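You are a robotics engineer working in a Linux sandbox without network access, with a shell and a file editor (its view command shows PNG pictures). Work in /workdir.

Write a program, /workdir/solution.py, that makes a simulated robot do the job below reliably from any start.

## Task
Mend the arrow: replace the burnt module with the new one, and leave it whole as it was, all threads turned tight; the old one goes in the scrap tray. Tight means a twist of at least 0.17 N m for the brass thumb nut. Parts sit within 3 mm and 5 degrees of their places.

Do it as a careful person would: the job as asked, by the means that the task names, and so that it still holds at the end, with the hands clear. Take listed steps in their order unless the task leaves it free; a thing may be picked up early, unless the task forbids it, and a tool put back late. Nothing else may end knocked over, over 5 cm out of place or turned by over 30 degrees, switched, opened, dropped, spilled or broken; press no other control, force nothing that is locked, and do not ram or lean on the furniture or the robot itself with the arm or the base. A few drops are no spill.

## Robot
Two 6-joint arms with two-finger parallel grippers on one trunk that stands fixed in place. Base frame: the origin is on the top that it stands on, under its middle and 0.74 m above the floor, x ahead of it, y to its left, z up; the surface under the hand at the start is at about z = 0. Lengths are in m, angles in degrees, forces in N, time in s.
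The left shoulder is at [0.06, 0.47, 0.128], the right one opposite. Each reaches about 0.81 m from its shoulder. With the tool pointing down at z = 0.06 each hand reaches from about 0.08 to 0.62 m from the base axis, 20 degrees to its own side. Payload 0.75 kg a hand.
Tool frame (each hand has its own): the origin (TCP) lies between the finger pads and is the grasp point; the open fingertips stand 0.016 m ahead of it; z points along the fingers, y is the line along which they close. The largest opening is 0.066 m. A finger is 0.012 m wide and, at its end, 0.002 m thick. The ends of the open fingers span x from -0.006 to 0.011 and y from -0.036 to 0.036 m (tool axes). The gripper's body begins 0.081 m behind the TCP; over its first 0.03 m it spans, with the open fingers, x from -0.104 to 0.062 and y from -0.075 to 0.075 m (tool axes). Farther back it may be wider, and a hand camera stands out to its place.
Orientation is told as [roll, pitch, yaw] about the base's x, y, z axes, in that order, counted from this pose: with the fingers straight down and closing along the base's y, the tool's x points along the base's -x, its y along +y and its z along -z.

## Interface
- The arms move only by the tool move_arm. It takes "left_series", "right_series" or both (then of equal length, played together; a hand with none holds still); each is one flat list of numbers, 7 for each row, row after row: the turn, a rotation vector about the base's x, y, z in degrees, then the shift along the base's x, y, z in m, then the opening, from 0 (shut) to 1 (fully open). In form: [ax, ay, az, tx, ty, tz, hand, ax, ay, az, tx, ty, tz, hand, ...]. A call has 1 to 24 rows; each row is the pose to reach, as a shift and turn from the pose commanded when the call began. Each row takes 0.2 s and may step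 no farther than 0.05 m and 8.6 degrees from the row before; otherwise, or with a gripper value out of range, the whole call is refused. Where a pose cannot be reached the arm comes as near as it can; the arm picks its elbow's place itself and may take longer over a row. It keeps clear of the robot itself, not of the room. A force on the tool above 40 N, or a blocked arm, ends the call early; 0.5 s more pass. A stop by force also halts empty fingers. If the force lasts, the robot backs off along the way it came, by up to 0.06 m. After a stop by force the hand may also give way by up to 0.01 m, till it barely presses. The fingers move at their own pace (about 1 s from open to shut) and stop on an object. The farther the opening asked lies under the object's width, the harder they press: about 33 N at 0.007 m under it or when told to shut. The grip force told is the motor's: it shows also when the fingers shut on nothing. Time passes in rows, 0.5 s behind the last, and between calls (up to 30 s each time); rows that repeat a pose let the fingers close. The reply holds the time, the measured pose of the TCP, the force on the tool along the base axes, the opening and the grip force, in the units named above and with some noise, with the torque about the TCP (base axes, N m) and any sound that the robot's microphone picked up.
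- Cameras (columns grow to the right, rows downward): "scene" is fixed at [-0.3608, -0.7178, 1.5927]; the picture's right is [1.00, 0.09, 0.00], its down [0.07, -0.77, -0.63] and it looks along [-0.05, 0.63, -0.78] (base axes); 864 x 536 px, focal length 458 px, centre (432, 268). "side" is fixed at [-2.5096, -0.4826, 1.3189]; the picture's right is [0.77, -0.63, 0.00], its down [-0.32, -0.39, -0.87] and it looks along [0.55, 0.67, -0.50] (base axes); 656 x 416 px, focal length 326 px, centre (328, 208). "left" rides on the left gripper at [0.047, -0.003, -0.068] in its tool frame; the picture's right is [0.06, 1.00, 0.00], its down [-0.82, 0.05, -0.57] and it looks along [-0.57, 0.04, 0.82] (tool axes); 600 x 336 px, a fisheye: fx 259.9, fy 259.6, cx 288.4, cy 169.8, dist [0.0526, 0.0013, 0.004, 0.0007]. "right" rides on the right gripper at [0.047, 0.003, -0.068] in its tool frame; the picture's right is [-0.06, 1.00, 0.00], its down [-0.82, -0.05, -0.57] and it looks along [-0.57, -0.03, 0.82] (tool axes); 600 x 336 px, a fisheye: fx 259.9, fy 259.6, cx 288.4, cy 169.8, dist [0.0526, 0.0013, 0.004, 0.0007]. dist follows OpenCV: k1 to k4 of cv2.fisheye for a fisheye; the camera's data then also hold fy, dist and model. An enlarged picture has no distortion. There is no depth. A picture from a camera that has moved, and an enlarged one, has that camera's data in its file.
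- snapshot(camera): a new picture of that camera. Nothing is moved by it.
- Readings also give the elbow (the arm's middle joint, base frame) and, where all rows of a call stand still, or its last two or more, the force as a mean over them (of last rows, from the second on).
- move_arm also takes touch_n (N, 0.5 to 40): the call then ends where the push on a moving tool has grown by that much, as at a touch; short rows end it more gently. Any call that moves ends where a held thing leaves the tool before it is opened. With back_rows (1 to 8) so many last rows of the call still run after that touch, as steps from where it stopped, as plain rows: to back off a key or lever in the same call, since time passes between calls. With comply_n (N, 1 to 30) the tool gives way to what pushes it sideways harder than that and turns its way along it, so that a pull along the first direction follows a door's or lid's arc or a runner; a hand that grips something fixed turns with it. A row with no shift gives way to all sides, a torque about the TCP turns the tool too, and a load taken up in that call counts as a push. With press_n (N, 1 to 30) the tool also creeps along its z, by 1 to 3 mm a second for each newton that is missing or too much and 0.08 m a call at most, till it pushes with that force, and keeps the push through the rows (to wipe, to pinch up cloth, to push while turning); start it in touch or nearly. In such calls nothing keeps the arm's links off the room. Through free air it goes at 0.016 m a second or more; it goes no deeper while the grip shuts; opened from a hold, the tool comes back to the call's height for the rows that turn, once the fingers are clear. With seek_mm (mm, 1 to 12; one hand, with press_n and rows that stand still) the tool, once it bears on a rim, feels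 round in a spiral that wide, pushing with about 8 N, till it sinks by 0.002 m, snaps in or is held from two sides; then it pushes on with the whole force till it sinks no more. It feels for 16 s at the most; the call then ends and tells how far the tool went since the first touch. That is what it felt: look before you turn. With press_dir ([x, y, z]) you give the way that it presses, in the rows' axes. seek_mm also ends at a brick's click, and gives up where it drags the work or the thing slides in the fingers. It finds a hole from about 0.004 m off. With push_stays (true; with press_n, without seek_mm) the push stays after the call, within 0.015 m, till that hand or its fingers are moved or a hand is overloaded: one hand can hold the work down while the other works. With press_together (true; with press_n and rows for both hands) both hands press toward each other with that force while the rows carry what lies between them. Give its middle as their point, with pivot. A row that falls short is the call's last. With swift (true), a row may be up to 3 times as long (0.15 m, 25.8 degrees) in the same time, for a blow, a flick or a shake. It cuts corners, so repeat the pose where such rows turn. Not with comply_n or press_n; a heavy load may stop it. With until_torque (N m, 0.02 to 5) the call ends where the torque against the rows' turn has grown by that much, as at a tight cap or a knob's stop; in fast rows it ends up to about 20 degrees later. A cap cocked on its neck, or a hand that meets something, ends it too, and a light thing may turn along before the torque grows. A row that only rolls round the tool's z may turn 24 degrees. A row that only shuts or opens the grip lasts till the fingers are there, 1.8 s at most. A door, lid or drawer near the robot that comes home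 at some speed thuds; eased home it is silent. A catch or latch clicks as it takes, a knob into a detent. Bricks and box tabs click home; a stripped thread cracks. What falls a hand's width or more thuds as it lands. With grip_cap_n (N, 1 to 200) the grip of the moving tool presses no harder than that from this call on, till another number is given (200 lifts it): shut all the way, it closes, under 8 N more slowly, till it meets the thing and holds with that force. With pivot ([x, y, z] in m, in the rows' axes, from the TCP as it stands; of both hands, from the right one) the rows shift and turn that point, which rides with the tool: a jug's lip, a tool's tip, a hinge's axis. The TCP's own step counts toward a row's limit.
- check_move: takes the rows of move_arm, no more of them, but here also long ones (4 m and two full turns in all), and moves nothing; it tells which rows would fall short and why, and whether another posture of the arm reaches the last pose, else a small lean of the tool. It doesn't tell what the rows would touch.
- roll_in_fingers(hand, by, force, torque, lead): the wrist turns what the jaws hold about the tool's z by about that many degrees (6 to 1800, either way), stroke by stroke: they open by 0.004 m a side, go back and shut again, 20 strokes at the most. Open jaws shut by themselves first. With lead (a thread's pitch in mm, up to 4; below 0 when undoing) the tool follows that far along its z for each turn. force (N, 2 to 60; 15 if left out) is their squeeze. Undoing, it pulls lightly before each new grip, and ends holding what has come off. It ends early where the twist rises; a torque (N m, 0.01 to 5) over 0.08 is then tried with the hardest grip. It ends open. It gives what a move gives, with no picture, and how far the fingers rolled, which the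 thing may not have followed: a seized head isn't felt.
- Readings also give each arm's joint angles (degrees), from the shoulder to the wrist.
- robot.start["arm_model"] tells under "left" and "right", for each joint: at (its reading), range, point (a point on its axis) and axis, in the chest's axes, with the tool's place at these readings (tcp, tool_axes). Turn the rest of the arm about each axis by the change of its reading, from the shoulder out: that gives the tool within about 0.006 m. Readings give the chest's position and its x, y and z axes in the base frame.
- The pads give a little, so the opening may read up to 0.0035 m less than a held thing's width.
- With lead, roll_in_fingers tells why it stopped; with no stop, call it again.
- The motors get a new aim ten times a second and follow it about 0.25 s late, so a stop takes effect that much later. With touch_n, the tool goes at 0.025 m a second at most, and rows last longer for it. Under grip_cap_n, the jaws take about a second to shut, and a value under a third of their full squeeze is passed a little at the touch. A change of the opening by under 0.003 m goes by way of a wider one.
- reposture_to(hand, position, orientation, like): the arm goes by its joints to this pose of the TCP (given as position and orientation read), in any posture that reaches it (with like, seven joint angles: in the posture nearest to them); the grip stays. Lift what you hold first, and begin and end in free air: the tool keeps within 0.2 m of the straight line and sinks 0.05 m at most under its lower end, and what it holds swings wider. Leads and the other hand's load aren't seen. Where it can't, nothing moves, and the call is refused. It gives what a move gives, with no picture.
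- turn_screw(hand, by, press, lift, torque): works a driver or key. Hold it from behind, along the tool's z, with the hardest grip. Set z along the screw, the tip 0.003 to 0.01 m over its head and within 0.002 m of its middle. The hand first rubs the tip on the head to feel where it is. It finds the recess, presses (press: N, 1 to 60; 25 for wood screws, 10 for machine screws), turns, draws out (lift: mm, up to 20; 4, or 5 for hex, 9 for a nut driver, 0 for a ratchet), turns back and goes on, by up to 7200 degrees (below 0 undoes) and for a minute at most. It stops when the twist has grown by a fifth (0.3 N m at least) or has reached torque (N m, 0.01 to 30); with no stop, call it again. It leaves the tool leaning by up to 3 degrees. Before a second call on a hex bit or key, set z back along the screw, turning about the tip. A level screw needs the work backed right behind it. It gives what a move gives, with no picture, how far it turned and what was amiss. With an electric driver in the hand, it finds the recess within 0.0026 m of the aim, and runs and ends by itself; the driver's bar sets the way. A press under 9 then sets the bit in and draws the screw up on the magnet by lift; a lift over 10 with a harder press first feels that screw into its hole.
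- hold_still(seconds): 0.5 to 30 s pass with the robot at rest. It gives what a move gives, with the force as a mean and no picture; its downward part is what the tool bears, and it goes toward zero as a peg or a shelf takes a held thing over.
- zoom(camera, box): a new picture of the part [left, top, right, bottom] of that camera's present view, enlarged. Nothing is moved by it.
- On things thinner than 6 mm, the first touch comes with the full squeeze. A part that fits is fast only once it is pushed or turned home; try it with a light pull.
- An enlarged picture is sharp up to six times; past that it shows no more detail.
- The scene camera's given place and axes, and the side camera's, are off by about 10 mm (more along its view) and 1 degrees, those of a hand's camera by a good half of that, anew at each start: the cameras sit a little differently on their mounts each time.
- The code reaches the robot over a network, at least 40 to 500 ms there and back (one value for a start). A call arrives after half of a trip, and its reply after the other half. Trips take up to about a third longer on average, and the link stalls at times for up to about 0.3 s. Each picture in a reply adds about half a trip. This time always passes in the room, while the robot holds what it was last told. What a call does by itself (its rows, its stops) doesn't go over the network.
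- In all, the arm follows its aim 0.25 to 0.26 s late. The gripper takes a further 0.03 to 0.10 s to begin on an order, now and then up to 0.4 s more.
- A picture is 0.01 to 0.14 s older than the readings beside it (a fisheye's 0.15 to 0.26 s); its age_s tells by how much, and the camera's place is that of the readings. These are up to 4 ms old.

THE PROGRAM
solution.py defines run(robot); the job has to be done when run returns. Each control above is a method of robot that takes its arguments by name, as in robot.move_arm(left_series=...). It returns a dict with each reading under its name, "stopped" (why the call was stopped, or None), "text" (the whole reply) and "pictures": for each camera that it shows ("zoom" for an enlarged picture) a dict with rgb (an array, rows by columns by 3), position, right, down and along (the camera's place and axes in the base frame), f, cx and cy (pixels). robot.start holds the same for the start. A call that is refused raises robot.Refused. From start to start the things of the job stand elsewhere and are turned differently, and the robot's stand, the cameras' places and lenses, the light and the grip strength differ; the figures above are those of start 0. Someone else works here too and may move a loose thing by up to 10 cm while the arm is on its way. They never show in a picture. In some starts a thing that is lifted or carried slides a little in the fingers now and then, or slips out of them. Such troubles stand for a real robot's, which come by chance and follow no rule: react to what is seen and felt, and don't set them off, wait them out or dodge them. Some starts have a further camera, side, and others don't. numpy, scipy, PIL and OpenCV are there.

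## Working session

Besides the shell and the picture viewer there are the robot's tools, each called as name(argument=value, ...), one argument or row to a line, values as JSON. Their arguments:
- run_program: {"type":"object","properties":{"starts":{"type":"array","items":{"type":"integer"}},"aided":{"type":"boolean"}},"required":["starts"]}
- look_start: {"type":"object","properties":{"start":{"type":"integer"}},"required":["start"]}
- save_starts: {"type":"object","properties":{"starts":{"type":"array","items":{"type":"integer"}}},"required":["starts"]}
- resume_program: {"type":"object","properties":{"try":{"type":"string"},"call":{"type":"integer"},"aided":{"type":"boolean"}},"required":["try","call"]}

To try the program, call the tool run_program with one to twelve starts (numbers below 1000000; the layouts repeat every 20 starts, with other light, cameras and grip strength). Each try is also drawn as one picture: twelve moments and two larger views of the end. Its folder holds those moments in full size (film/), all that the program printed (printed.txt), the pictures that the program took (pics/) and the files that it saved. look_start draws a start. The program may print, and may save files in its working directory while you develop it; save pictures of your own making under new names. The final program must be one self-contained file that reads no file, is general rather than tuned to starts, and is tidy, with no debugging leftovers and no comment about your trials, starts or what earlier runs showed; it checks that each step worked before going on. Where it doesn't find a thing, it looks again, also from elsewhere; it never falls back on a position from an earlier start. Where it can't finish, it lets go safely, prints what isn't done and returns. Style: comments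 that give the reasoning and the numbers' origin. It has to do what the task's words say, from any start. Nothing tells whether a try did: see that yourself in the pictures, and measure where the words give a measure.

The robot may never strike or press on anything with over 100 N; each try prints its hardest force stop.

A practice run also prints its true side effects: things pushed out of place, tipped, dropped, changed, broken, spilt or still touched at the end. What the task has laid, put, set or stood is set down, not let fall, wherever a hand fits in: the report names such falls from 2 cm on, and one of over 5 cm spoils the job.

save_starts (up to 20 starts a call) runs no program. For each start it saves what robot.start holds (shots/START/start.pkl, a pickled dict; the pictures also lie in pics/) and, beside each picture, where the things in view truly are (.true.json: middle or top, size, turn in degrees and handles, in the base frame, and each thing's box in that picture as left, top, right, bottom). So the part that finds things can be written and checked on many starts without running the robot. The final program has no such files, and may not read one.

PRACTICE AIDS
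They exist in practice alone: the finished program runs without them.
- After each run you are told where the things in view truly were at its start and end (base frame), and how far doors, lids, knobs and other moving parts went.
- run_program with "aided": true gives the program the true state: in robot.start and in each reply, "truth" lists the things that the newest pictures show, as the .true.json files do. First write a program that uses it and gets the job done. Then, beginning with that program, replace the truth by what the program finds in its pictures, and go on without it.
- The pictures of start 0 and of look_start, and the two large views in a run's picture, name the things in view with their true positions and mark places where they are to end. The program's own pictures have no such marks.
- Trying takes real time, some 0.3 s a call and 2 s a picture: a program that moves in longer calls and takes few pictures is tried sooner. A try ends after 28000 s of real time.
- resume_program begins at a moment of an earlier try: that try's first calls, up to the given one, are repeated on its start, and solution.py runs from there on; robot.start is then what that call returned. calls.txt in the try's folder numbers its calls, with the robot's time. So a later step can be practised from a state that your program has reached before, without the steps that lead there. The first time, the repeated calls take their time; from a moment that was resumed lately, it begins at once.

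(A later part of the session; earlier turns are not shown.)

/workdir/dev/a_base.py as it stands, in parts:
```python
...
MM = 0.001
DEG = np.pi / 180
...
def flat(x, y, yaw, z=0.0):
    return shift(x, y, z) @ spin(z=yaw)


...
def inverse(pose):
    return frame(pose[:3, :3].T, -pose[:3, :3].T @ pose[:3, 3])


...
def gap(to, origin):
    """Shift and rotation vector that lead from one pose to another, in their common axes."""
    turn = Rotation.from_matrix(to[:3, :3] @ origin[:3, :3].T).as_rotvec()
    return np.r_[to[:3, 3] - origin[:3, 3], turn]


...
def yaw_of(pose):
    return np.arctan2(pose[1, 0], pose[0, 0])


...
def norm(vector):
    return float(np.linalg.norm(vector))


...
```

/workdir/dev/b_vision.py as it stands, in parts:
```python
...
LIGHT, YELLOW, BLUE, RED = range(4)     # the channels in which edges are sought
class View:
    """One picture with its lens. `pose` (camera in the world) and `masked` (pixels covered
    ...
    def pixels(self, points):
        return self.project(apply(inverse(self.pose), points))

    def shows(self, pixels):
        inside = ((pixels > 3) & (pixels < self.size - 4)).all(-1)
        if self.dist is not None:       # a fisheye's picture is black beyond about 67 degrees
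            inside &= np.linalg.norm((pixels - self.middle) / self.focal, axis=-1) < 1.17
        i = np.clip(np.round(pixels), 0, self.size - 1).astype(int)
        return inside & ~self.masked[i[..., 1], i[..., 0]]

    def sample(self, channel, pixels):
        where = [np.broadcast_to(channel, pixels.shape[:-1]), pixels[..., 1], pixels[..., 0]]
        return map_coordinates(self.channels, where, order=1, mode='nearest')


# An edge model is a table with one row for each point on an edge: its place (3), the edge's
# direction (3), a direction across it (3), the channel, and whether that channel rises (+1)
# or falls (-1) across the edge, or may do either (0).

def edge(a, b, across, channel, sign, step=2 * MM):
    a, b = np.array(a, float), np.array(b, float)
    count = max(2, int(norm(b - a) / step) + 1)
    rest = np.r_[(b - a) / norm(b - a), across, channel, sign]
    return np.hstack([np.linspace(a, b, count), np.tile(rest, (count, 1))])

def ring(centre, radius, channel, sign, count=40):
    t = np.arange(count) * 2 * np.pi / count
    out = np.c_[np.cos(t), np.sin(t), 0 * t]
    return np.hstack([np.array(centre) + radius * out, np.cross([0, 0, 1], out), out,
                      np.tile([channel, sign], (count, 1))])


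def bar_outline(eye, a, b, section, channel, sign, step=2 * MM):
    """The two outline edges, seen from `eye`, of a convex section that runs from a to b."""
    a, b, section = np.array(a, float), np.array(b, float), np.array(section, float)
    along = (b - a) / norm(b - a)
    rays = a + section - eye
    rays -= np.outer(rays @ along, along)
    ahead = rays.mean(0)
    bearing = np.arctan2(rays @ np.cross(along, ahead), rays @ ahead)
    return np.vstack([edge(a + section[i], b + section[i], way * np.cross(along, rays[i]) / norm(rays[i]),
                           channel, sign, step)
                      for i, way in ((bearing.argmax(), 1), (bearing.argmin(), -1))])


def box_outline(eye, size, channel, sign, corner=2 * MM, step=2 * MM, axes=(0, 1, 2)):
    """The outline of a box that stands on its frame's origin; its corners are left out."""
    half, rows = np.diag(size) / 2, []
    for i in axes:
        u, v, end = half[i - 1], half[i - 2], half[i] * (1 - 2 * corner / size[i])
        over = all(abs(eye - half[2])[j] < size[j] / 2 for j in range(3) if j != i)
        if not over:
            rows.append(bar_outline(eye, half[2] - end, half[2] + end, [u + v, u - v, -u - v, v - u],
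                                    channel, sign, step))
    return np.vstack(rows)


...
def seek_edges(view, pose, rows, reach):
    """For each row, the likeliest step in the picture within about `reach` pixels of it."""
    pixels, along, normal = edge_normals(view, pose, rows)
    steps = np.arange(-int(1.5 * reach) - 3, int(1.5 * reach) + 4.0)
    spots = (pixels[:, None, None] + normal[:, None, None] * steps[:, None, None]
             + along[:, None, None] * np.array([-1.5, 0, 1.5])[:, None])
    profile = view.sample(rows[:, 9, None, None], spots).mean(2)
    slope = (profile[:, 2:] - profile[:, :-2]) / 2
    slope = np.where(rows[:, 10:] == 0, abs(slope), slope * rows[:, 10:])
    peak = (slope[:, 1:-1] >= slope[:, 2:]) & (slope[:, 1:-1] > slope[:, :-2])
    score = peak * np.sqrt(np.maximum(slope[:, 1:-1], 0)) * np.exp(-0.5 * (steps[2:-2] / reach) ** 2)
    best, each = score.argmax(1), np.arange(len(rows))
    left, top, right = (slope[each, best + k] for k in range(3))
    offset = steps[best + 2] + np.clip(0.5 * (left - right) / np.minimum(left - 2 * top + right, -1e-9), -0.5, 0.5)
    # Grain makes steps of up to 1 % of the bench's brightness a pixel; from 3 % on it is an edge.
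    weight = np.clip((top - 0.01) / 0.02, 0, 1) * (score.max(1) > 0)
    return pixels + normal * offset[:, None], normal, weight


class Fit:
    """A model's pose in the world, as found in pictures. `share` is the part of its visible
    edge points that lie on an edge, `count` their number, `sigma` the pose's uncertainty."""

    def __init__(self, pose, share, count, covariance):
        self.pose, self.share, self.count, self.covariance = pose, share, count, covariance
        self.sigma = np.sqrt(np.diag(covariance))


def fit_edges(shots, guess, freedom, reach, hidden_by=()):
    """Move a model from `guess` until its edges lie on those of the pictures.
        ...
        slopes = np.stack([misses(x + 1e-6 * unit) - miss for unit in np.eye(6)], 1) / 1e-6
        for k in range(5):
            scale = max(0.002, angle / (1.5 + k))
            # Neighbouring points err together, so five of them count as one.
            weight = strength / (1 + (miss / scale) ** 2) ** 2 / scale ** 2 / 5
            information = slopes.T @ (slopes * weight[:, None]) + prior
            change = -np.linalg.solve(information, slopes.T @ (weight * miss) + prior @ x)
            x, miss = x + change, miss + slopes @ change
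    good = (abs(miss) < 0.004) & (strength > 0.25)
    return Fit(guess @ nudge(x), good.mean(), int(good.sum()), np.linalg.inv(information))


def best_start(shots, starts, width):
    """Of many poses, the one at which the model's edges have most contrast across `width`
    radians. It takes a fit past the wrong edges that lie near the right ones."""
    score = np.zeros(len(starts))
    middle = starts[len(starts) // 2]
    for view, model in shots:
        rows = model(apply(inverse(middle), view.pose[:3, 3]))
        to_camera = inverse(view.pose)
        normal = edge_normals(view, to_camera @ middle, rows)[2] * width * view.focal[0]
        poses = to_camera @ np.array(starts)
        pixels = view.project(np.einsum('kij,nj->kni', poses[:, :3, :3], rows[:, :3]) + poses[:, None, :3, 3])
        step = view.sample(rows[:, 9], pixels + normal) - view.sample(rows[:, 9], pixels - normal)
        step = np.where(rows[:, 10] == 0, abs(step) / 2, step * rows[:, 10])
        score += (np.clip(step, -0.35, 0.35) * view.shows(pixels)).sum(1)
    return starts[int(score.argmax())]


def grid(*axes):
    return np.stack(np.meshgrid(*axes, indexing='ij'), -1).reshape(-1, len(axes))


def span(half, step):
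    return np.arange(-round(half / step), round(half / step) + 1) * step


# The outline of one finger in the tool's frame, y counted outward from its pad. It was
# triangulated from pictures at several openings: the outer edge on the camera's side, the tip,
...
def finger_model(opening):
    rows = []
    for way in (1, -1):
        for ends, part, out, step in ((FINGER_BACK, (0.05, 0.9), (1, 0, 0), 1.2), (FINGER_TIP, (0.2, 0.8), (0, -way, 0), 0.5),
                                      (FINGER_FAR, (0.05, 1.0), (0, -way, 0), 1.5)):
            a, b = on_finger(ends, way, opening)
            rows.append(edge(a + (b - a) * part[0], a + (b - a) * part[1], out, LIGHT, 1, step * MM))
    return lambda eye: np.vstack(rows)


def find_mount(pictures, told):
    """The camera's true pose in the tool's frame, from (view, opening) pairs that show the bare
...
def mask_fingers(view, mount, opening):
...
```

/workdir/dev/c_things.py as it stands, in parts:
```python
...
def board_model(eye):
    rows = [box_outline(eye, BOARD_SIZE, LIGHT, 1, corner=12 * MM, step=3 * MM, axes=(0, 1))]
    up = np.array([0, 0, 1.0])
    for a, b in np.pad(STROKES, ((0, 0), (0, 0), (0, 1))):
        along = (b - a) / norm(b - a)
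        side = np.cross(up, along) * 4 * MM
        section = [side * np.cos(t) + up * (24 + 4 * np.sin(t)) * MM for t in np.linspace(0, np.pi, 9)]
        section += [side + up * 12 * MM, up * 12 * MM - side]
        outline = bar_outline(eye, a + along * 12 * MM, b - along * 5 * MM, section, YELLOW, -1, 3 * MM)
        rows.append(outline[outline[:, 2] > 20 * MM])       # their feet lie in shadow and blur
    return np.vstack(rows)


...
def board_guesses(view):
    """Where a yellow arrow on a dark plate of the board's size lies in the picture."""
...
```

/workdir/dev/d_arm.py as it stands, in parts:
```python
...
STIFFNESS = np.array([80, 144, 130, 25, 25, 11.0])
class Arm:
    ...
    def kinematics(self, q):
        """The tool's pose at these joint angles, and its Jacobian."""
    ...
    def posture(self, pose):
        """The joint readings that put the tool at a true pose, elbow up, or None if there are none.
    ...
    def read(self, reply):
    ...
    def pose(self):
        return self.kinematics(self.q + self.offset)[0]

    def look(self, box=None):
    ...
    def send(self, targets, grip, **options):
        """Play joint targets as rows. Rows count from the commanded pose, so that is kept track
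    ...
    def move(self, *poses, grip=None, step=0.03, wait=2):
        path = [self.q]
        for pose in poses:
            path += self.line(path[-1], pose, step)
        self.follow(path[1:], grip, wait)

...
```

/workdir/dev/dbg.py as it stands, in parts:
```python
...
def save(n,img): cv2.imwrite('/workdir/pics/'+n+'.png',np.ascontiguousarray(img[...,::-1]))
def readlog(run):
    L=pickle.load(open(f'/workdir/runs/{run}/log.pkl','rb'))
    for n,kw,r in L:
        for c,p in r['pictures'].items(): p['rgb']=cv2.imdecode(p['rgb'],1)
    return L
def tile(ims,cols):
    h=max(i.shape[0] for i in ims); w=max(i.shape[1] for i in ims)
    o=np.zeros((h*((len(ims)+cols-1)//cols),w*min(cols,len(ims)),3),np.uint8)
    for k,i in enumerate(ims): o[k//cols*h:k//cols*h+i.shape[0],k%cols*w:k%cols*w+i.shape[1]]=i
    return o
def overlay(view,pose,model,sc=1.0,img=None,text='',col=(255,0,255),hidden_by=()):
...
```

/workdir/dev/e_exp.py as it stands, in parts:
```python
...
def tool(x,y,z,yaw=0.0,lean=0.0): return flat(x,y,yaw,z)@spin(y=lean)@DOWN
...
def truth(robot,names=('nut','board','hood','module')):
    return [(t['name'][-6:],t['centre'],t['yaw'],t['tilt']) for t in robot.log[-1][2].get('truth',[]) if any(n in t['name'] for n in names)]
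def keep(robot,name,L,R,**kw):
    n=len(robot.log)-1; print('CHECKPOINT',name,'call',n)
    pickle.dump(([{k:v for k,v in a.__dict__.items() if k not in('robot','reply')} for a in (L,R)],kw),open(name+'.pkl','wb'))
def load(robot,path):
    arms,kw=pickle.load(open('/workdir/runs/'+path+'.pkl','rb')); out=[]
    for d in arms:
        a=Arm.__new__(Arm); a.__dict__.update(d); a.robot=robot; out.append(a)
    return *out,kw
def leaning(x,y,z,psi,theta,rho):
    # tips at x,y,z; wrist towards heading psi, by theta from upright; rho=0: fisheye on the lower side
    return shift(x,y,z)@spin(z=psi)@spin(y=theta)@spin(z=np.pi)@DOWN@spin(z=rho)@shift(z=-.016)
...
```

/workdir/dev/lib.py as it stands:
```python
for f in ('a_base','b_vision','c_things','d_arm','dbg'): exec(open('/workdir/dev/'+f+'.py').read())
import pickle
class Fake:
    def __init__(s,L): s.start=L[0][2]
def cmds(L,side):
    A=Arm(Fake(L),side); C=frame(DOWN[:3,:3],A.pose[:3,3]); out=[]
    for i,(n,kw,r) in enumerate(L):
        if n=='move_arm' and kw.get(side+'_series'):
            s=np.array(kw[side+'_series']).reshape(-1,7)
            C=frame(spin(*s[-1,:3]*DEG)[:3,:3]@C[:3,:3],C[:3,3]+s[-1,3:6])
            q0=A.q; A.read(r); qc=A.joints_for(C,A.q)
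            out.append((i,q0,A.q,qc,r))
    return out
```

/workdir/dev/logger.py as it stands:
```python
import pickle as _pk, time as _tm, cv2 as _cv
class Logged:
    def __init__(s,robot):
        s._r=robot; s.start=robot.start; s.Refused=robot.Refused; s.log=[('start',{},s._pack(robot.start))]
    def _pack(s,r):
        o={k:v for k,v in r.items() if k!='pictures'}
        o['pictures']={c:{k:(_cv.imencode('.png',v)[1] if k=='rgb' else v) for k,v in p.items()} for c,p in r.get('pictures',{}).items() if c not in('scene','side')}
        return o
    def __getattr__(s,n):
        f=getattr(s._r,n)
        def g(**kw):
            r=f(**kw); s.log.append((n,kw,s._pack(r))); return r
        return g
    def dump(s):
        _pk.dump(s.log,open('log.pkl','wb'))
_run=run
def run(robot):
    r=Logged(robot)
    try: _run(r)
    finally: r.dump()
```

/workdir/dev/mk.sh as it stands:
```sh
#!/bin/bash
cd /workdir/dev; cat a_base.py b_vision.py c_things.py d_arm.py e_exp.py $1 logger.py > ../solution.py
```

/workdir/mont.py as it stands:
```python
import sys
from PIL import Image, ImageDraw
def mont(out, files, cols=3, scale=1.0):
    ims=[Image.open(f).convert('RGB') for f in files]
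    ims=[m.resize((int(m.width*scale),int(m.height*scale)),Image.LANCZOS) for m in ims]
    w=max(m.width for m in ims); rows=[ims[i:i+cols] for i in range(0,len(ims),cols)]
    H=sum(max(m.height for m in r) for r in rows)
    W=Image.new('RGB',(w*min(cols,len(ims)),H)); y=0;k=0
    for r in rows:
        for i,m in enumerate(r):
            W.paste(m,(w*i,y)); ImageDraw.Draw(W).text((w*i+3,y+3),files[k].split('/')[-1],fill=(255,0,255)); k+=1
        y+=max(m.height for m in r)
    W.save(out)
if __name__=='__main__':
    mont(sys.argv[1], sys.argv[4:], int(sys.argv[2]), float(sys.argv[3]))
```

View /workdir/pics/m.png

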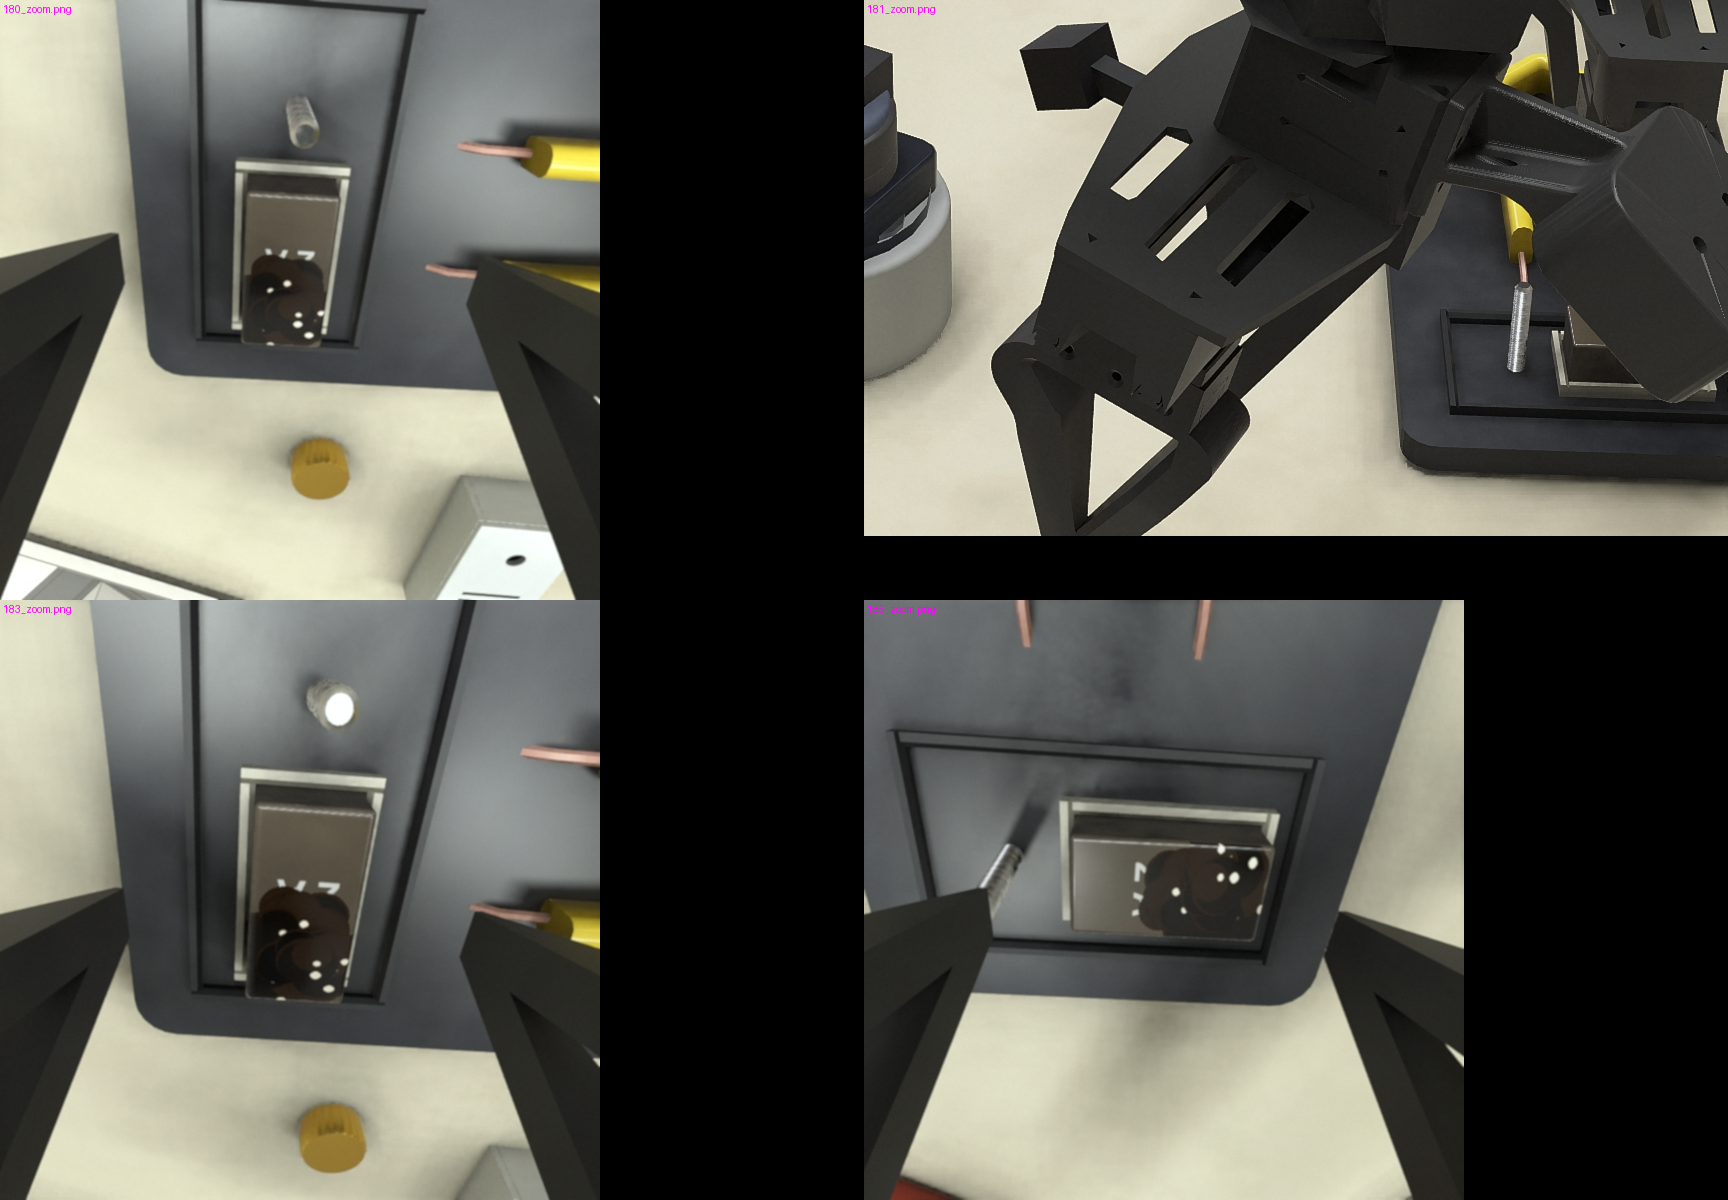

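```bash
cd /workdir/dev; cat >> e_exp.py <<'EOF'
def calibrate2(arms,S,board):
    def misses(x):
        b=board@flat(*x[12:]); o=[]
        for i,q,seen,cov in S:
            d=gap(inverse(b)@arms[i].kinematics(q+x[6*i:6*i+6])[0]@arms[i].mount@seen,np.eye(4))
            o.append(d/np.sqrt(np.diag(cov)+np.array([.5*MM]*3+[.15*DEG]*3)**2))
        return np.r_[np.concatenate(o),x[:12]/(np.array([1,1.2,1.2,3,3,3]*2)*DEG)/3,x[12:]/[.1,.1,1]]
    s=least_squares(misses,np.r_[arms[0].offset,arms[1].offset,0,0,0],loss='soft_l1',x_scale=.01)
    arms[0].offset=s.x[:6]; arms[1].offset=s.x[6:12]; print('offset',s.x[:12]/DEG,'res',s.fun[:-15].reshape(-1,6).std(0))
    return board@flat(*s.x[12:])
def sight(A,i,B,S,wide=True,hid=()):
    v=A.look(); fit=fit_edges([(v,board_model)],B,[.02,.02,.02,.1,.1,.1],.07 if wide else .03,hid); print('sight',i,round(fit.share,2),fit.count,gap(fit.pose,B)*1000)
    if fit.share>.6: S.append((i,v.q,inverse(v.pose)@fit.pose,fit.covariance))
    return fit
def push(A,F,n=4,base=None,**kw):
    J=A.kinematics(A.q+A.offset)[1]; dq=J[:3].T@np.array(F,float)/STIFFNESS
    c=A.q+A.lead if base is None else base
    A.send([c+dq*k/n for k in list(range(1,n+1))+[n,n]],None,**kw)
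EOF
cat > x6.py <<'EOF'
def run(robot):
    L,R,kw=load(robot,'010_start16/open'); B=kw['B']; S=[]
    for P in (tool(.075,-.02,.10,np.pi/2,0),tool(.02,0,.14,np.pi/2,10*DEG),tool(-.03,.0,.10,np.pi/2-.8,10*DEG),leaning(.05,.016,.07,np.pi,35*DEG,0)):
        L.move(B@P); sight(L,0,B,S)
    L.move(tool(.24,.38,.2))
    R.mount,fit=find_mount([(R.look(),R.opening),(R.look([135,30,465,336]),R.opening)],R.mount); print(fit.share,R.mount[:3,3]*1000)
    R.move(tool(.26,-.05,.2,0,20*DEG)); v=R.look()
    for g in board_guesses(v):
        fit=fit_edges([(v,board_model)],g,[.02,.02,.03,.1,.1,.1],.06); print('guess',g[:3,3],yaw_of(g)/DEG,fit.share,fit.count,fit.pose[:3,3])
        if fit.share>.6: S.append((1,v.q,inverse(v.pose)@fit.pose,fit.covariance)); break
    B=calibrate2((L,R),S,B)
    for P in (leaning(.11,0,.14,0,20*DEG,np.pi/2),leaning(.111,.016,.07,0,35*DEG,np.pi/2),leaning(.111,.016,.07,0,35*DEG,np.pi),leaning(.111,.016,.07,0,35*DEG,0),leaning(.111,.016,.07,0,35*DEG,-np.pi/2)):
        q=R.posture(B@P); print(None if q is None else q/DEG)
        if q is None: continue
        R.move(B@P); sight(R,1,B,S); B=calibrate2((L,R),S,B)
    print(B[:3,3],yaw_of(B)/DEG,truth(robot))
    keep(robot,'both',L,R,B=B)
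EOF
./mk.sh x6.py
```

```text
(no output)
```

resume_program(
  try="010_start16",
  call=149,
  aided=true,
)

```text
start 16: the program ran to its end; ended at 297 s after 24 calls; force stops 0; side effects: none; picture: runs/014_start16/film.png
truly, at the start (base frame, m): arrow sign board middle [0.227, 0.157, 0.024], turned -63.0 degrees; grey hood middle [0.261, 0.09, 0.026], turned -63.0 degrees; new module middle [0.163, -0.119, 0.01], turned 80.0 degrees; brass thumb nut middle [0.239, 0.079, 0.047], turned -63.0 degrees; scrap tray top [0.276, -0.152, 0.004], turned 82.0 degrees; scrap tray middle [0.276, -0.152, 0.012], turned 82.0 degrees; arrow sign leaflet middle [0.571, -0.008, 0.133], turned -90.0 degrees; yellow neon reel middle [0.545, 0.405, 0.018], turned -138.0 degrees; blue neon vee middle [0.294, -0.315, 0.008], turned -86.0 degrees; orange neon curl middle [0.391, -0.34, 0.008], turned -98.0 degrees; long blue neon stroke middle [0.195, -0.315, 0.008], turned -93.0 degrees
truly, at the end (base frame, m): arrow sign board middle [0.227, 0.157, 0.024], turned -63.0 degrees; grey hood middle [0.364, 0.267, 0.014], turned -67.0 degrees; new module middle [0.163, -0.119, 0.01], turned 80.0 degrees; brass thumb nut middle [0.355, 0.165, 0.007], turned -36.0 degrees; burnt module middle [0.275, 0.098, 0.022], turned -63.0 degrees; scrap tray top [0.276, -0.152, 0.004], turned 82.0 degrees; scrap tray middle [0.276, -0.152, 0.012], turned 82.0 degrees; arrow sign leaflet middle [0.571, -0.008, 0.133], turned -90.0 degrees; yellow neon reel middle [0.545, 0.405, 0.018], turned -138.0 degrees; orange neon arc middle [0.225, 0.714, 0.008], turned 180.0 degrees; blue neon vee middle [0.294, -0.315, 0.008], turned -86.0 degrees; long blue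 neon stroke middle [0.195, -0.315, 0.008], turned -93.0 degrees
sight 0 0.89 179 [-0.28 -0.18  0.21 -1.42  0.35  0.44]
sight 0 0.89 202 [-0.16 -0.16 -0.05 -2.79  0.27 -0.23]
sight 0 0.84 172 [-1.5   1.5  -0.06 -1.52 -2.34 -0.19]
sight 0 0.98 90 [ 0.38 -1.02  0.48  3.94 -8.43  2.87]
0.9765625 [ 49.21  -2.31 -65.41]
guess [0.21 0.2  0.  ] -64.00000997688738 0.7926829268292683 195 [0.21 0.18 0.01]
offset [-0.11  0.28 -0.34 -2.58  0.32 -2.14 -3.49  0.86  1.12 -3.   -1.86 -9.4 ] res [1.68 0.14 0.36 0.45 0.08 0.2 ]
[64.58 38.6  45.47 19.95 84.94 42.09]
sight 1 0.48 138 [  23.39    8.7   -18.75  -63.99 -118.08  -43.8 ]
offset [-0.11  0.28 -0.34 -2.58  0.32 -2.14 -3.49  0.86  1.12 -3.   -1.86 -9.4 ] res [1.68 0.14 0.36 0.45 0.08 0.2 ]
[58.98 37.91 65.25 38.35 63.94 23.52]
sight 1 0.23 50 [  8.1    0.   -16.67   5.52 -73.54 -14.11]
offset [-0.11  0.28 -0.34 -2.58  0.32 -2.14 -3.49  0.86  1.12 -3.   -1.86 -9.4 ] res [1.68 0.14 0.36 0.45 0.08 0.2 ]
[ 58.97  37.89  65.28  38.39  63.87 113.49]
sight 1 0.07 7 [ 0.08  5.28 -3.68  6.98  1.32 -5.18]
offset [-0.11  0.28 -0.34 -2.58  0.32 -2.14 -3.49  0.86  1.12 -3.   -1.86 -9.4 ] res [1.68 0.14 0.36 0.45 0.08 0.2 ]
[ 58.99  37.89  65.26  38.28  63.9  -66.44]
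sight 1 0.25 65 [  -3.42   -9.21   -3.31   -1.04 -120.7   -18.78]
offset [-0.11  0.28 -0.34 -2.58  0.32 -2.14 -3.49  0.86  1.12 -3.   -1.86 -9.4 ] res [1.68 0.14 0.36 0.45 0.08 0.2 ]
[  58.98   37.88   65.3    38.33   63.83 -156.48]
sight 1 0.2 56 [  5.52  -6.9   -6.15 -53.37 -92.06 -12.02]
offset [-0.11  0.28 -0.34 -2.58  0.32 -2.14 -3.49  0.86  1.12 -3.   -1.86 -9.4 ] res [1.68 0.14 0.36 0.45 0.08 0.2 ]
[ 0.23  0.16 -0.  ] -62.079939899818314 [(' board', [0.227, 0.157, 0.024], -63.0, 0), ('y hood', [0.364, 0.267, 0.014], -67.0, 0), ('module', [0.163, -0.119, 0.01], 80.0, 0), ('mb nut', [0.355, 0.165, 0.007], -36.0, 0), ('module', [0.275, 0.098, 0.022], -63.0, 0)]
CHECKPOINT both call 24
```

```bash
cd /workdir; ls runs/014_start16/pics; python3 mont.py pics/m.png 3 0.9 $(ls runs/014_start16/pics/*right.png | tail -7) $(ls runs/014_start16/pics/*left.png | tail -2)
```

```text
183_zoom.json
183_zoom.png
185_left.json
185_left.png
187_left.json
187_left.png
189_left.json
189_left.png
191_left.json
191_left.png
194_right.json
194_right.png
195_zoom.json
195_zoom.png
197_right.json
197_right.png
199_right.json
199_right.png
201_right.json
201_right.png
204_right.json
204_right.png
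207_right.json
207_right.png
209_right.json
209_right.png
```

View /workdir/pics/m.png

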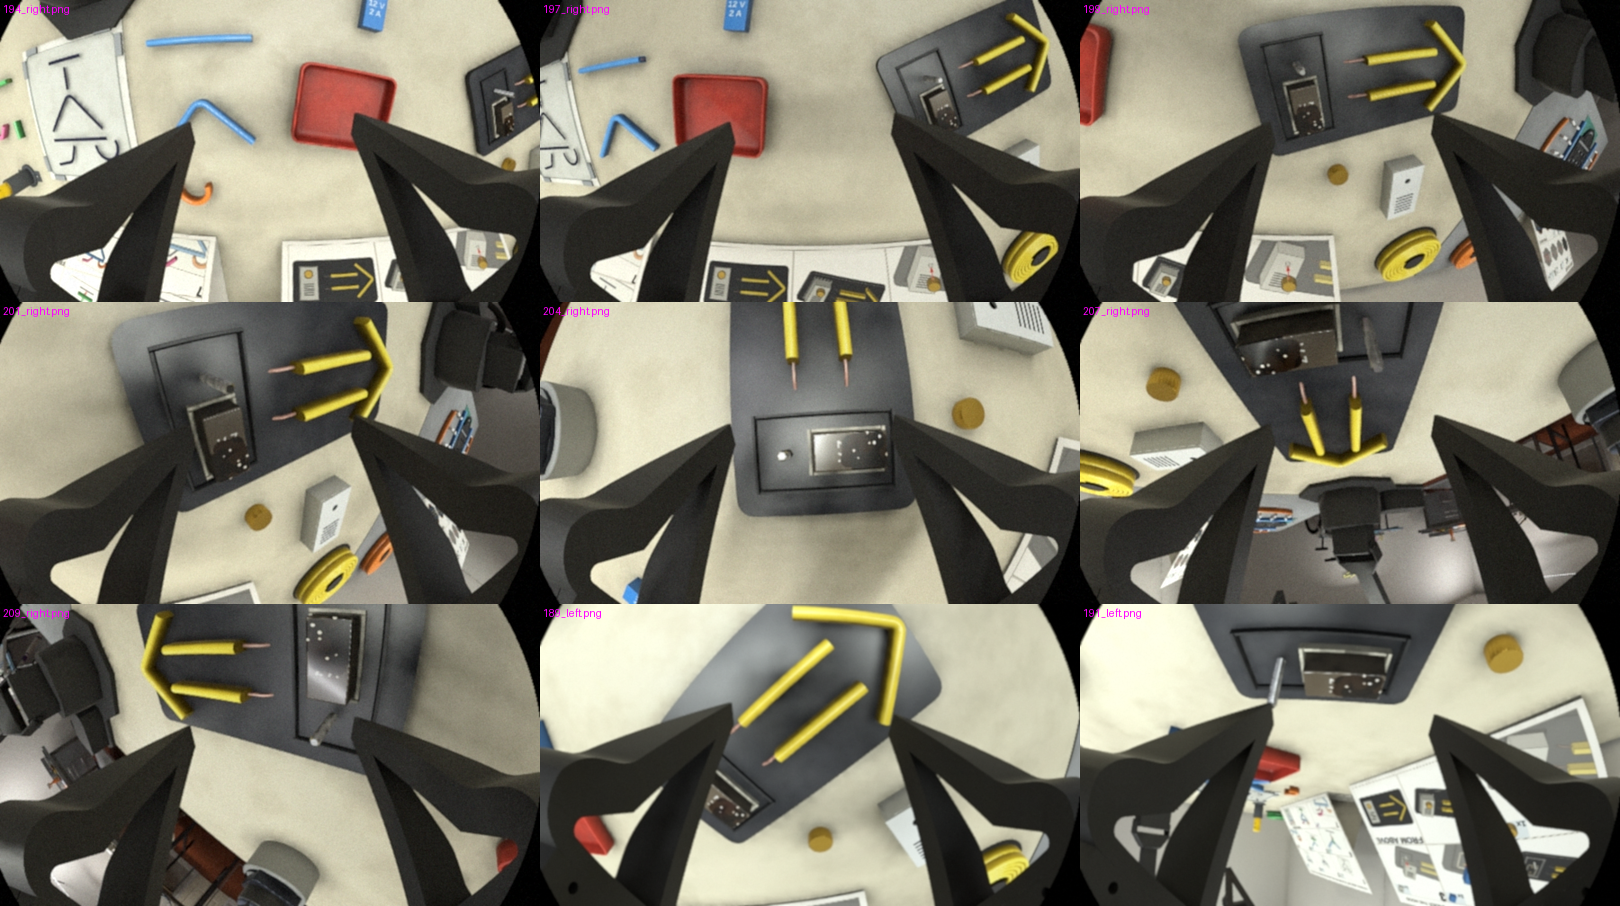

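```bash
cd /workdir/dev; cat > t14.py <<'EOF'
exec(open('lib.py').read()); exec(open('e_exp.py').read())
Lg=readlog('014_start16'); L,R,kw=load(None,'014_start16/both'); B=kw['B']; S=[]; ims=[]
R.offset=np.zeros(6)
for n,k,r in Lg:
    if n=='move_arm': L.read(r); R.read(r)
    if n=='snapshot':
        i=k['camera']=='right'; A=(L,R)[i]; v=View(r['pictures'][A.side]); v.pose=A.pose@A.mount; v.q=A.q; mask_fingers(v,A.mount,A.opening)
        best=None
        for g in ([B] if not i else board_guesses(v)):
            f=fit_edges([(v,board_model)],g,[.02,.02,.03,.1,.1,.1],.06)
            if best is None or f.share>best.share: best=f
        if best is None: print('none'); continue
        print(A.side,A.q/DEG,round(best.share,2),best.count,gap(best.pose,B)*[1000,1000,1000,57.3,57.3,57.3],best.sigma*[1000,1000,1000,57.3,57.3,57.3])
        if i: ims.append(overlay(v,best.pose,board_model))
        if best.share>.6: S.append((int(i),v.q,inverse(v.pose)@best.pose,best.covariance))
B=calibrate2((L,R),S,B); print(B[:3,3]*1000,yaw_of(B)/DEG)
for i,q,seen,cov in S:
    A=(L,R)[i]; print(i,gap(inverse(B)@A.kinematics(q+A.offset)[0]@A.mount@seen,np.eye(4))*[1000,1000,1000,57.3,57.3,57.3])
save('m',tile(ims,3))
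EOF
python3 t14.py
```

```text
left [63.56 17.17 92.15  2.93 70.79 93.25] 0.89 179 [-0.06 -0.18  0.27 -0.05  0.1   0.01] [0.18 0.12 0.24 0.31 0.27 0.1 ]
left [ 55.46   4.98 100.9   12.71  74.79  82.75] 0.89 202 [ 0.09 -0.09 -0.17 -0.1   0.13 -0.03] [0.36 0.09 0.24 0.28 0.35 0.11]
left [ 56.85   3.19 111.61   9.09  73.13  38.99] 0.84 172 [-0.87  1.76 -0.26 -0.01 -0.07 -0.02] [0.25 0.08 0.25 0.24 0.32 0.15]
left [ 57.52  -3.48 130.8    8.6   18.09  -7.89] 0.98 90 [ 0.61 -1.05  0.21  0.17 -0.26  0.12] [0.66 0.41 0.48 0.36 0.41 0.26]
right [42.63 -0.41 97.44 13.54 96.83 43.32] 1.0 85 [ 1.25  8.96 21.38 -1.96 -0.83 -6.5 ] [7.24 2.68 3.68 1.95 3.89 1.4 ]
right [ 57.72  29.89  55.61  17.25 105.19  60.87] 0.79 195 [-23.68  15.78  13.34  -1.28   2.26  -4.72] [0.69 0.32 0.92 0.45 0.29 0.18]
right [64.29 39.36 44.64 20.1  85.76 42.26] 0.62 178 [-22.99  10.2    6.07  -1.74   1.73  -4.72] [0.44 0.23 0.52 0.39 0.26 0.17]
right [59.06 37.09 66.82 37.57 62.83 23.99] 0.37 70 [364.26 204.24  11.55  -0.27  -2.49  78.26] [6.5  5.38 3.1  0.87 0.91 1.7 ]
right [ 59.03  38.01  64.57  38.07  64.16 113.8 ] 0.67 98 [-29.29  52.27  23.92   9.19  -3.22 176.17] [0.18 0.28 0.75 0.44 0.61 0.24]
right [ 58.89  37.94  65.49  38.94  64.21 -66.41] 0.31 77 [-18.86 160.9   -2.6   -2.66   2.25  53.27] [7.13 8.9  3.51 0.63 0.51 1.65]
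right [  58.92   37.82   64.63   37.56   64.2  -156.29] 0.47 91 [ 11.87 -35.26  18.81   1.4    4.58  -2.43] [3.95 0.93 1.29 0.65 1.2  1.09]
offset [  8.4    0.24  -0.31  -2.57   0.31  -2.17   3.42 -18.14  32.31  -2.01 -19.61   1.95] res [  5.03   2.68   4.61   1.8    0.92 208.14]
[184.46 139.83   0.12] -70.62347296700862
0 [ 0.14 -0.1   0.3  -0.1   0.01  0.01]
0 [ 0.13  0.02 -0.18 -0.14 -0.03 -0.03]
0 [-1.97  0.02 -0.27  0.06 -0.04 -0.02]
0 [1.19 0.08 0.18 0.34 0.04 0.13]
1 [ 29.    -4.43 -47.93   5.47  -3.29  -0.13]
1 [ 0.42 -0.18 -7.39  2.21  0.43  0.03]
1 [ 0.77 -0.32  0.56  1.54  0.68 -0.9 ]
1 [ -7.18   4.34  -0.46   1.17   0.51 176.39]
```

View /workdir/pics/m.png

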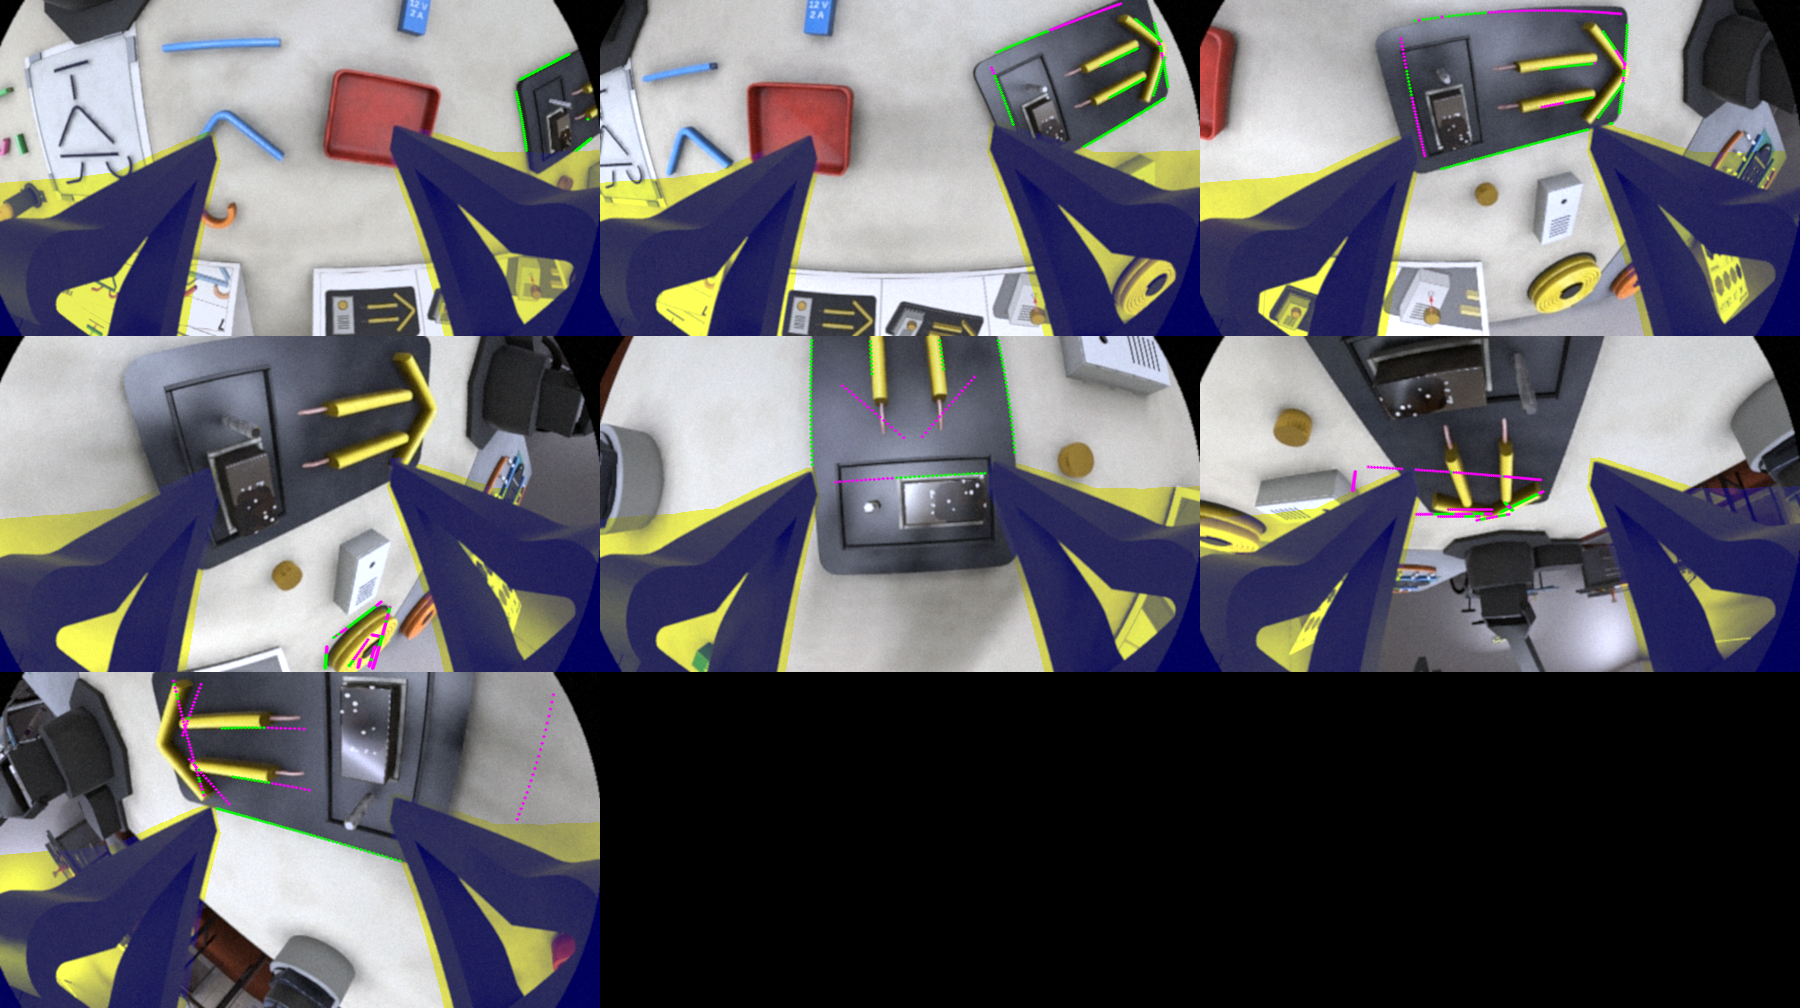

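```bash
cd /workdir/dev; python3 - <<'EOF'
import re
s=open('b_vision.py').read()
s=s.replace('''# An edge model is a table with one row for each point on an edge: its place (3), the edge's
# direction (3), a direction across it (3), the channel, and whether that channel rises (+1)
# or falls (-1) across the edge, or may do either (0).

def edge(a, b, across, channel, sign, step=2 * MM):
    a, b = np.array(a, float), np.array(b, float)
    count = max(2, int(norm(b - a) / step) + 1)
    rest = np.r_[(b - a) / norm(b - a), across, channel, sign]''','''# An edge model is a table with one row for each point on an edge: its place (3), the edge's
# direction (3), a direction across it (3), and its look (3). The look is a channel, whether that
# rises (+1) or falls (-1) across the edge or may do either (0), and the least step that counts.

def edge(a, b, across, look, step=2 * MM):
    a, b = np.array(a, float), np.array(b, float)
    count = max(2, int(norm(b - a) / step) + 1)
    rest = np.r_[(b - a) / norm(b - a), across, look]''')
s=s.replace('def ring(centre, radius, channel, sign, count=40):','def ring(centre, radius, look, count=40):').replace('''out,
                      np.tile([channel, sign], (count, 1))])''','''out, np.tile(look, (count, 1))])''')
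s=s.replace('def bar_outline(eye, a, b, section, channel, sign, step','def bar_outline(eye, a, b, section, look, step').replace('''/ norm(rays[i]),
                           channel, sign, step)''','''/ norm(rays[i]), look, step)''')
s=s.replace('def box_outline(eye, size, channel, sign, corner','def box_outline(eye, size, look, corner').replace('''v - u],
                                    channel, sign, step))''','''v - u], look, step))''')
old=s[s.index("    steps = np.arange(-int(1.5 * reach) - 3"):s.index("class Fit:")]
new='''    steps = np.arange(-int(1.5 * reach) - 3, int(1.5 * reach) + 4.0)
    spots = (pixels[:, None, None] + normal[:, None, None] * steps[:, None, None]
             + along[:, None, None] * np.array([-1.5, 0, 1.5])[:, None])
    profile = view.sample(rows[:, 9, None, None], spots).mean(2)
    slope = profile[:, 2:] - profile[:, :-2]
    sign = np.where(rows[:, 10:11] == 0, np.sign(slope[:, 1:-1]), rows[:, 10:11])
    left, top, right = slope[:, :-2] * sign, slope[:, 1:-1] * sign, slope[:, 2:] * sign
    strength = np.clip((left + right) / rows[:, 11:] - 0.5, 0, 1) * (top >= right) * (top > left)
    score = strength * np.sqrt(np.maximum(top, 0)) * np.exp(-0.5 * (steps[2:-2] / reach) ** 2)
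    best = np.arange(len(rows)), score.argmax(1)
    left, top, right = left[best], top[best], right[best]
    offset = steps[best[1] + 2] + np.clip(0.5 * (left - right) / np.minimum(left - 2 * top + right, -1e-9), -0.5, 0.5)
    return pixels + normal * offset[:, None], normal, strength[best]


'''
s=s.replace(old,new)
s=s.replace("good = (abs(miss) < 0.004) & (strength > 0.25)","good = (abs(miss) < 0.004) & (strength > 0.2)")
s=s.replace("score += (np.clip(step, -0.35, 0.35) * view.shows(pixels)).sum(1)","score += (np.clip(step / rows[:, 11], -2, 2) * view.shows(pixels)).sum(1)")
s=s.replace("out, LIGHT, 1, step * MM))","out, (LIGHT, 1, 0.1), step * MM))")
s=s.replace('''# The outline of one finger''','''def find_near(shots, guess, spread, turn, freedom, hidden_by=()):
    """Fit a thing that lies within `spread` and `turn` of a guess, in the plane it stands on."""
    distance = max(norm(guess[:3, 3] - shots[0][0].pose[:3, 3]), 0.08)
    while True:
        step = max(spread / 5, 0.6 * MM)
        starts = [guess @ flat(*d) for d in grid(span(spread, step), span(spread, step), span(turn, turn / 3 + 1e-9))]
        guess = best_start(shots, starts, max(step / distance, 0.008))
        if step < 0.02 * distance:
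            return fit_edges(shots, guess, freedom, 0.03, hidden_by)
        spread, turn = spread / 3, turn / 2


# The outline of one finger''')
open('b_vision.py','w').write(s)
s=open('c_things.py').read()
s=s.replace("BOARD_SIZE, LIGHT, 1, corner","BOARD_SIZE, (LIGHT, 1, 0.2), corner").replace("section, YELLOW, -1, 3 * MM","section, (YELLOW, -1, 0.15), 3 * MM")
open('c_things.py','w').write(s)
s=open('dbg.py').read().replace("(w>.25)","(w>.2)"); open('dbg.py','w').write(s)
EOF
cat > t14.py <<'EOF'
exec(open('lib.py').read()); exec(open('e_exp.py').read())
import time
Lg=readlog('014_start16'); L,R,kw=load(None,'014_start16/both'); B=kw['B']; S=[]; ims=[]
R.offset=np.zeros(6)
for n,k,r in Lg:
    if n=='move_arm': L.read(r); R.read(r)
    if n=='snapshot':
        i=k['camera']=='right'; A=(L,R)[i]; v=View(r['pictures'][A.side]); v.pose=A.pose@A.mount; v.q=A.q; mask_fingers(v,A.mount,A.opening)
        t=time.time(); best=find_near([(v,board_model)],B,.04,8*DEG,[.02,.02,.02,.1,.1,.1])
        print(A.side,A.q/DEG,round(best.share,2),best.count,gap(best.pose,B)*[1000,1000,1000,57.3,57.3,57.3],best.sigma*[1000,1000,1000,57.3,57.3,57.3],round(time.time()-t,2))
        ims.append(overlay(v,best.pose,board_model))
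        if best.share>.75 and best.count>100: S.append((int(i),v.q,inverse(v.pose)@best.pose,best.covariance))
B=calibrate2((L,R),S,B); print(B[:3,3]*1000,yaw_of(B)/DEG)
for i,q,seen,cov in S:
    A=(L,R)[i]; print(i,gap(inverse(B)@A.kinematics(q+A.offset)[0]@A.mount@seen,np.eye(4))*[1000,1000,1000,57.3,57.3,57.3])
save('m',tile(ims[2:],3))
EOF
python3 t14.py
```

```text
left [63.56 17.17 92.15  2.93 70.79 93.25] 0.89 179 [-0.06 -0.17  0.27 -0.04  0.09  0.01] [0.19 0.13 0.26 0.32 0.28 0.11] 0.42
left [ 55.46   4.98 100.9   12.71  74.79  82.75] 0.88 200 [ 0.11 -0.11 -0.19 -0.08  0.14 -0.02] [0.39 0.1  0.26 0.29 0.38 0.12] 0.73
left [ 56.85   3.19 111.61   9.09  73.13  38.99] 0.84 172 [-0.87  1.76 -0.27 -0.01 -0.07 -0.02] [0.25 0.09 0.26 0.24 0.34 0.16] 0.72
left [ 57.52  -3.48 130.8    8.6   18.09  -7.89] 0.98 90 [ 0.6  -1.06  0.21  0.18 -0.26  0.12] [0.66 0.41 0.48 0.37 0.41 0.26] 0.81
right [42.63 -0.41 97.44 13.54 96.83 43.32] 0.98 81 [-1.4  17.24 20.06  1.44  0.2  -5.34] [5.73 2.64 5.1  2.05 3.71 1.36] 0.28
right [ 57.72  29.89  55.61  17.25 105.19  60.87] 0.78 191 [-23.66  14.88  14.17  -1.46   2.45  -4.8 ] [0.82 0.29 0.94 0.47 0.31 0.19] 0.64
right [64.29 39.36 44.64 20.1  85.76 42.26] 0.78 216 [-17.81  -7.    12.98   1.04   6.34  -2.17] [0.2  0.17 0.45 0.29 0.3  0.17] 0.7
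right [59.06 37.09 66.82 37.57 62.83 23.99] 0.45 123 [-12.28  33.92   8.42   1.89   0.16  -5.87] [0.52 0.62 1.05 0.49 0.64 0.53] 0.79
right [ 59.03  38.01  64.57  38.07  64.16 113.8 ] 0.58 97 [ 3.27 -7.68  0.33  8.72  2.82 -2.05] [0.54 0.3  0.98 0.56 0.98 0.22] 0.69
right [ 58.89  37.94  65.49  38.94  64.21 -66.41] 0.1 28 [-52.81  33.95  -0.51   1.33   3.21   5.62] [1.1  0.53 0.6  1.44 0.31 0.37] 0.46
right [  58.92   37.82   64.63   37.56   64.2  -156.29] 0.38 107 [-48.15  21.87  -2.83   4.91   0.58  -3.92] [0.57 0.46 0.77 0.88 0.39 0.32] 0.66
offset [-0.18  0.73 -0.97 -2.63  0.57 -2.35  1.08  1.21 -0.94 -4.57 -1.94 -2.33] res [8.83 0.25 0.68 1.22 3.64 3.78]
[233.72 160.52  -0.01] -62.27259669259189
0 [ 0.33 -0.07  0.09 -0.05  0.08  0.04]
0 [ 0.39  0.19  0.   -0.12  0.03 -0.02]
0 [-1.54 -0.14 -0.05  0.06  0.01 -0.01]
1 [-21.24  -0.12  -1.54   1.24  -2.47  -2.23]
1 [ 0.3   0.12  0.4  -0.35  1.32  0.27]
```

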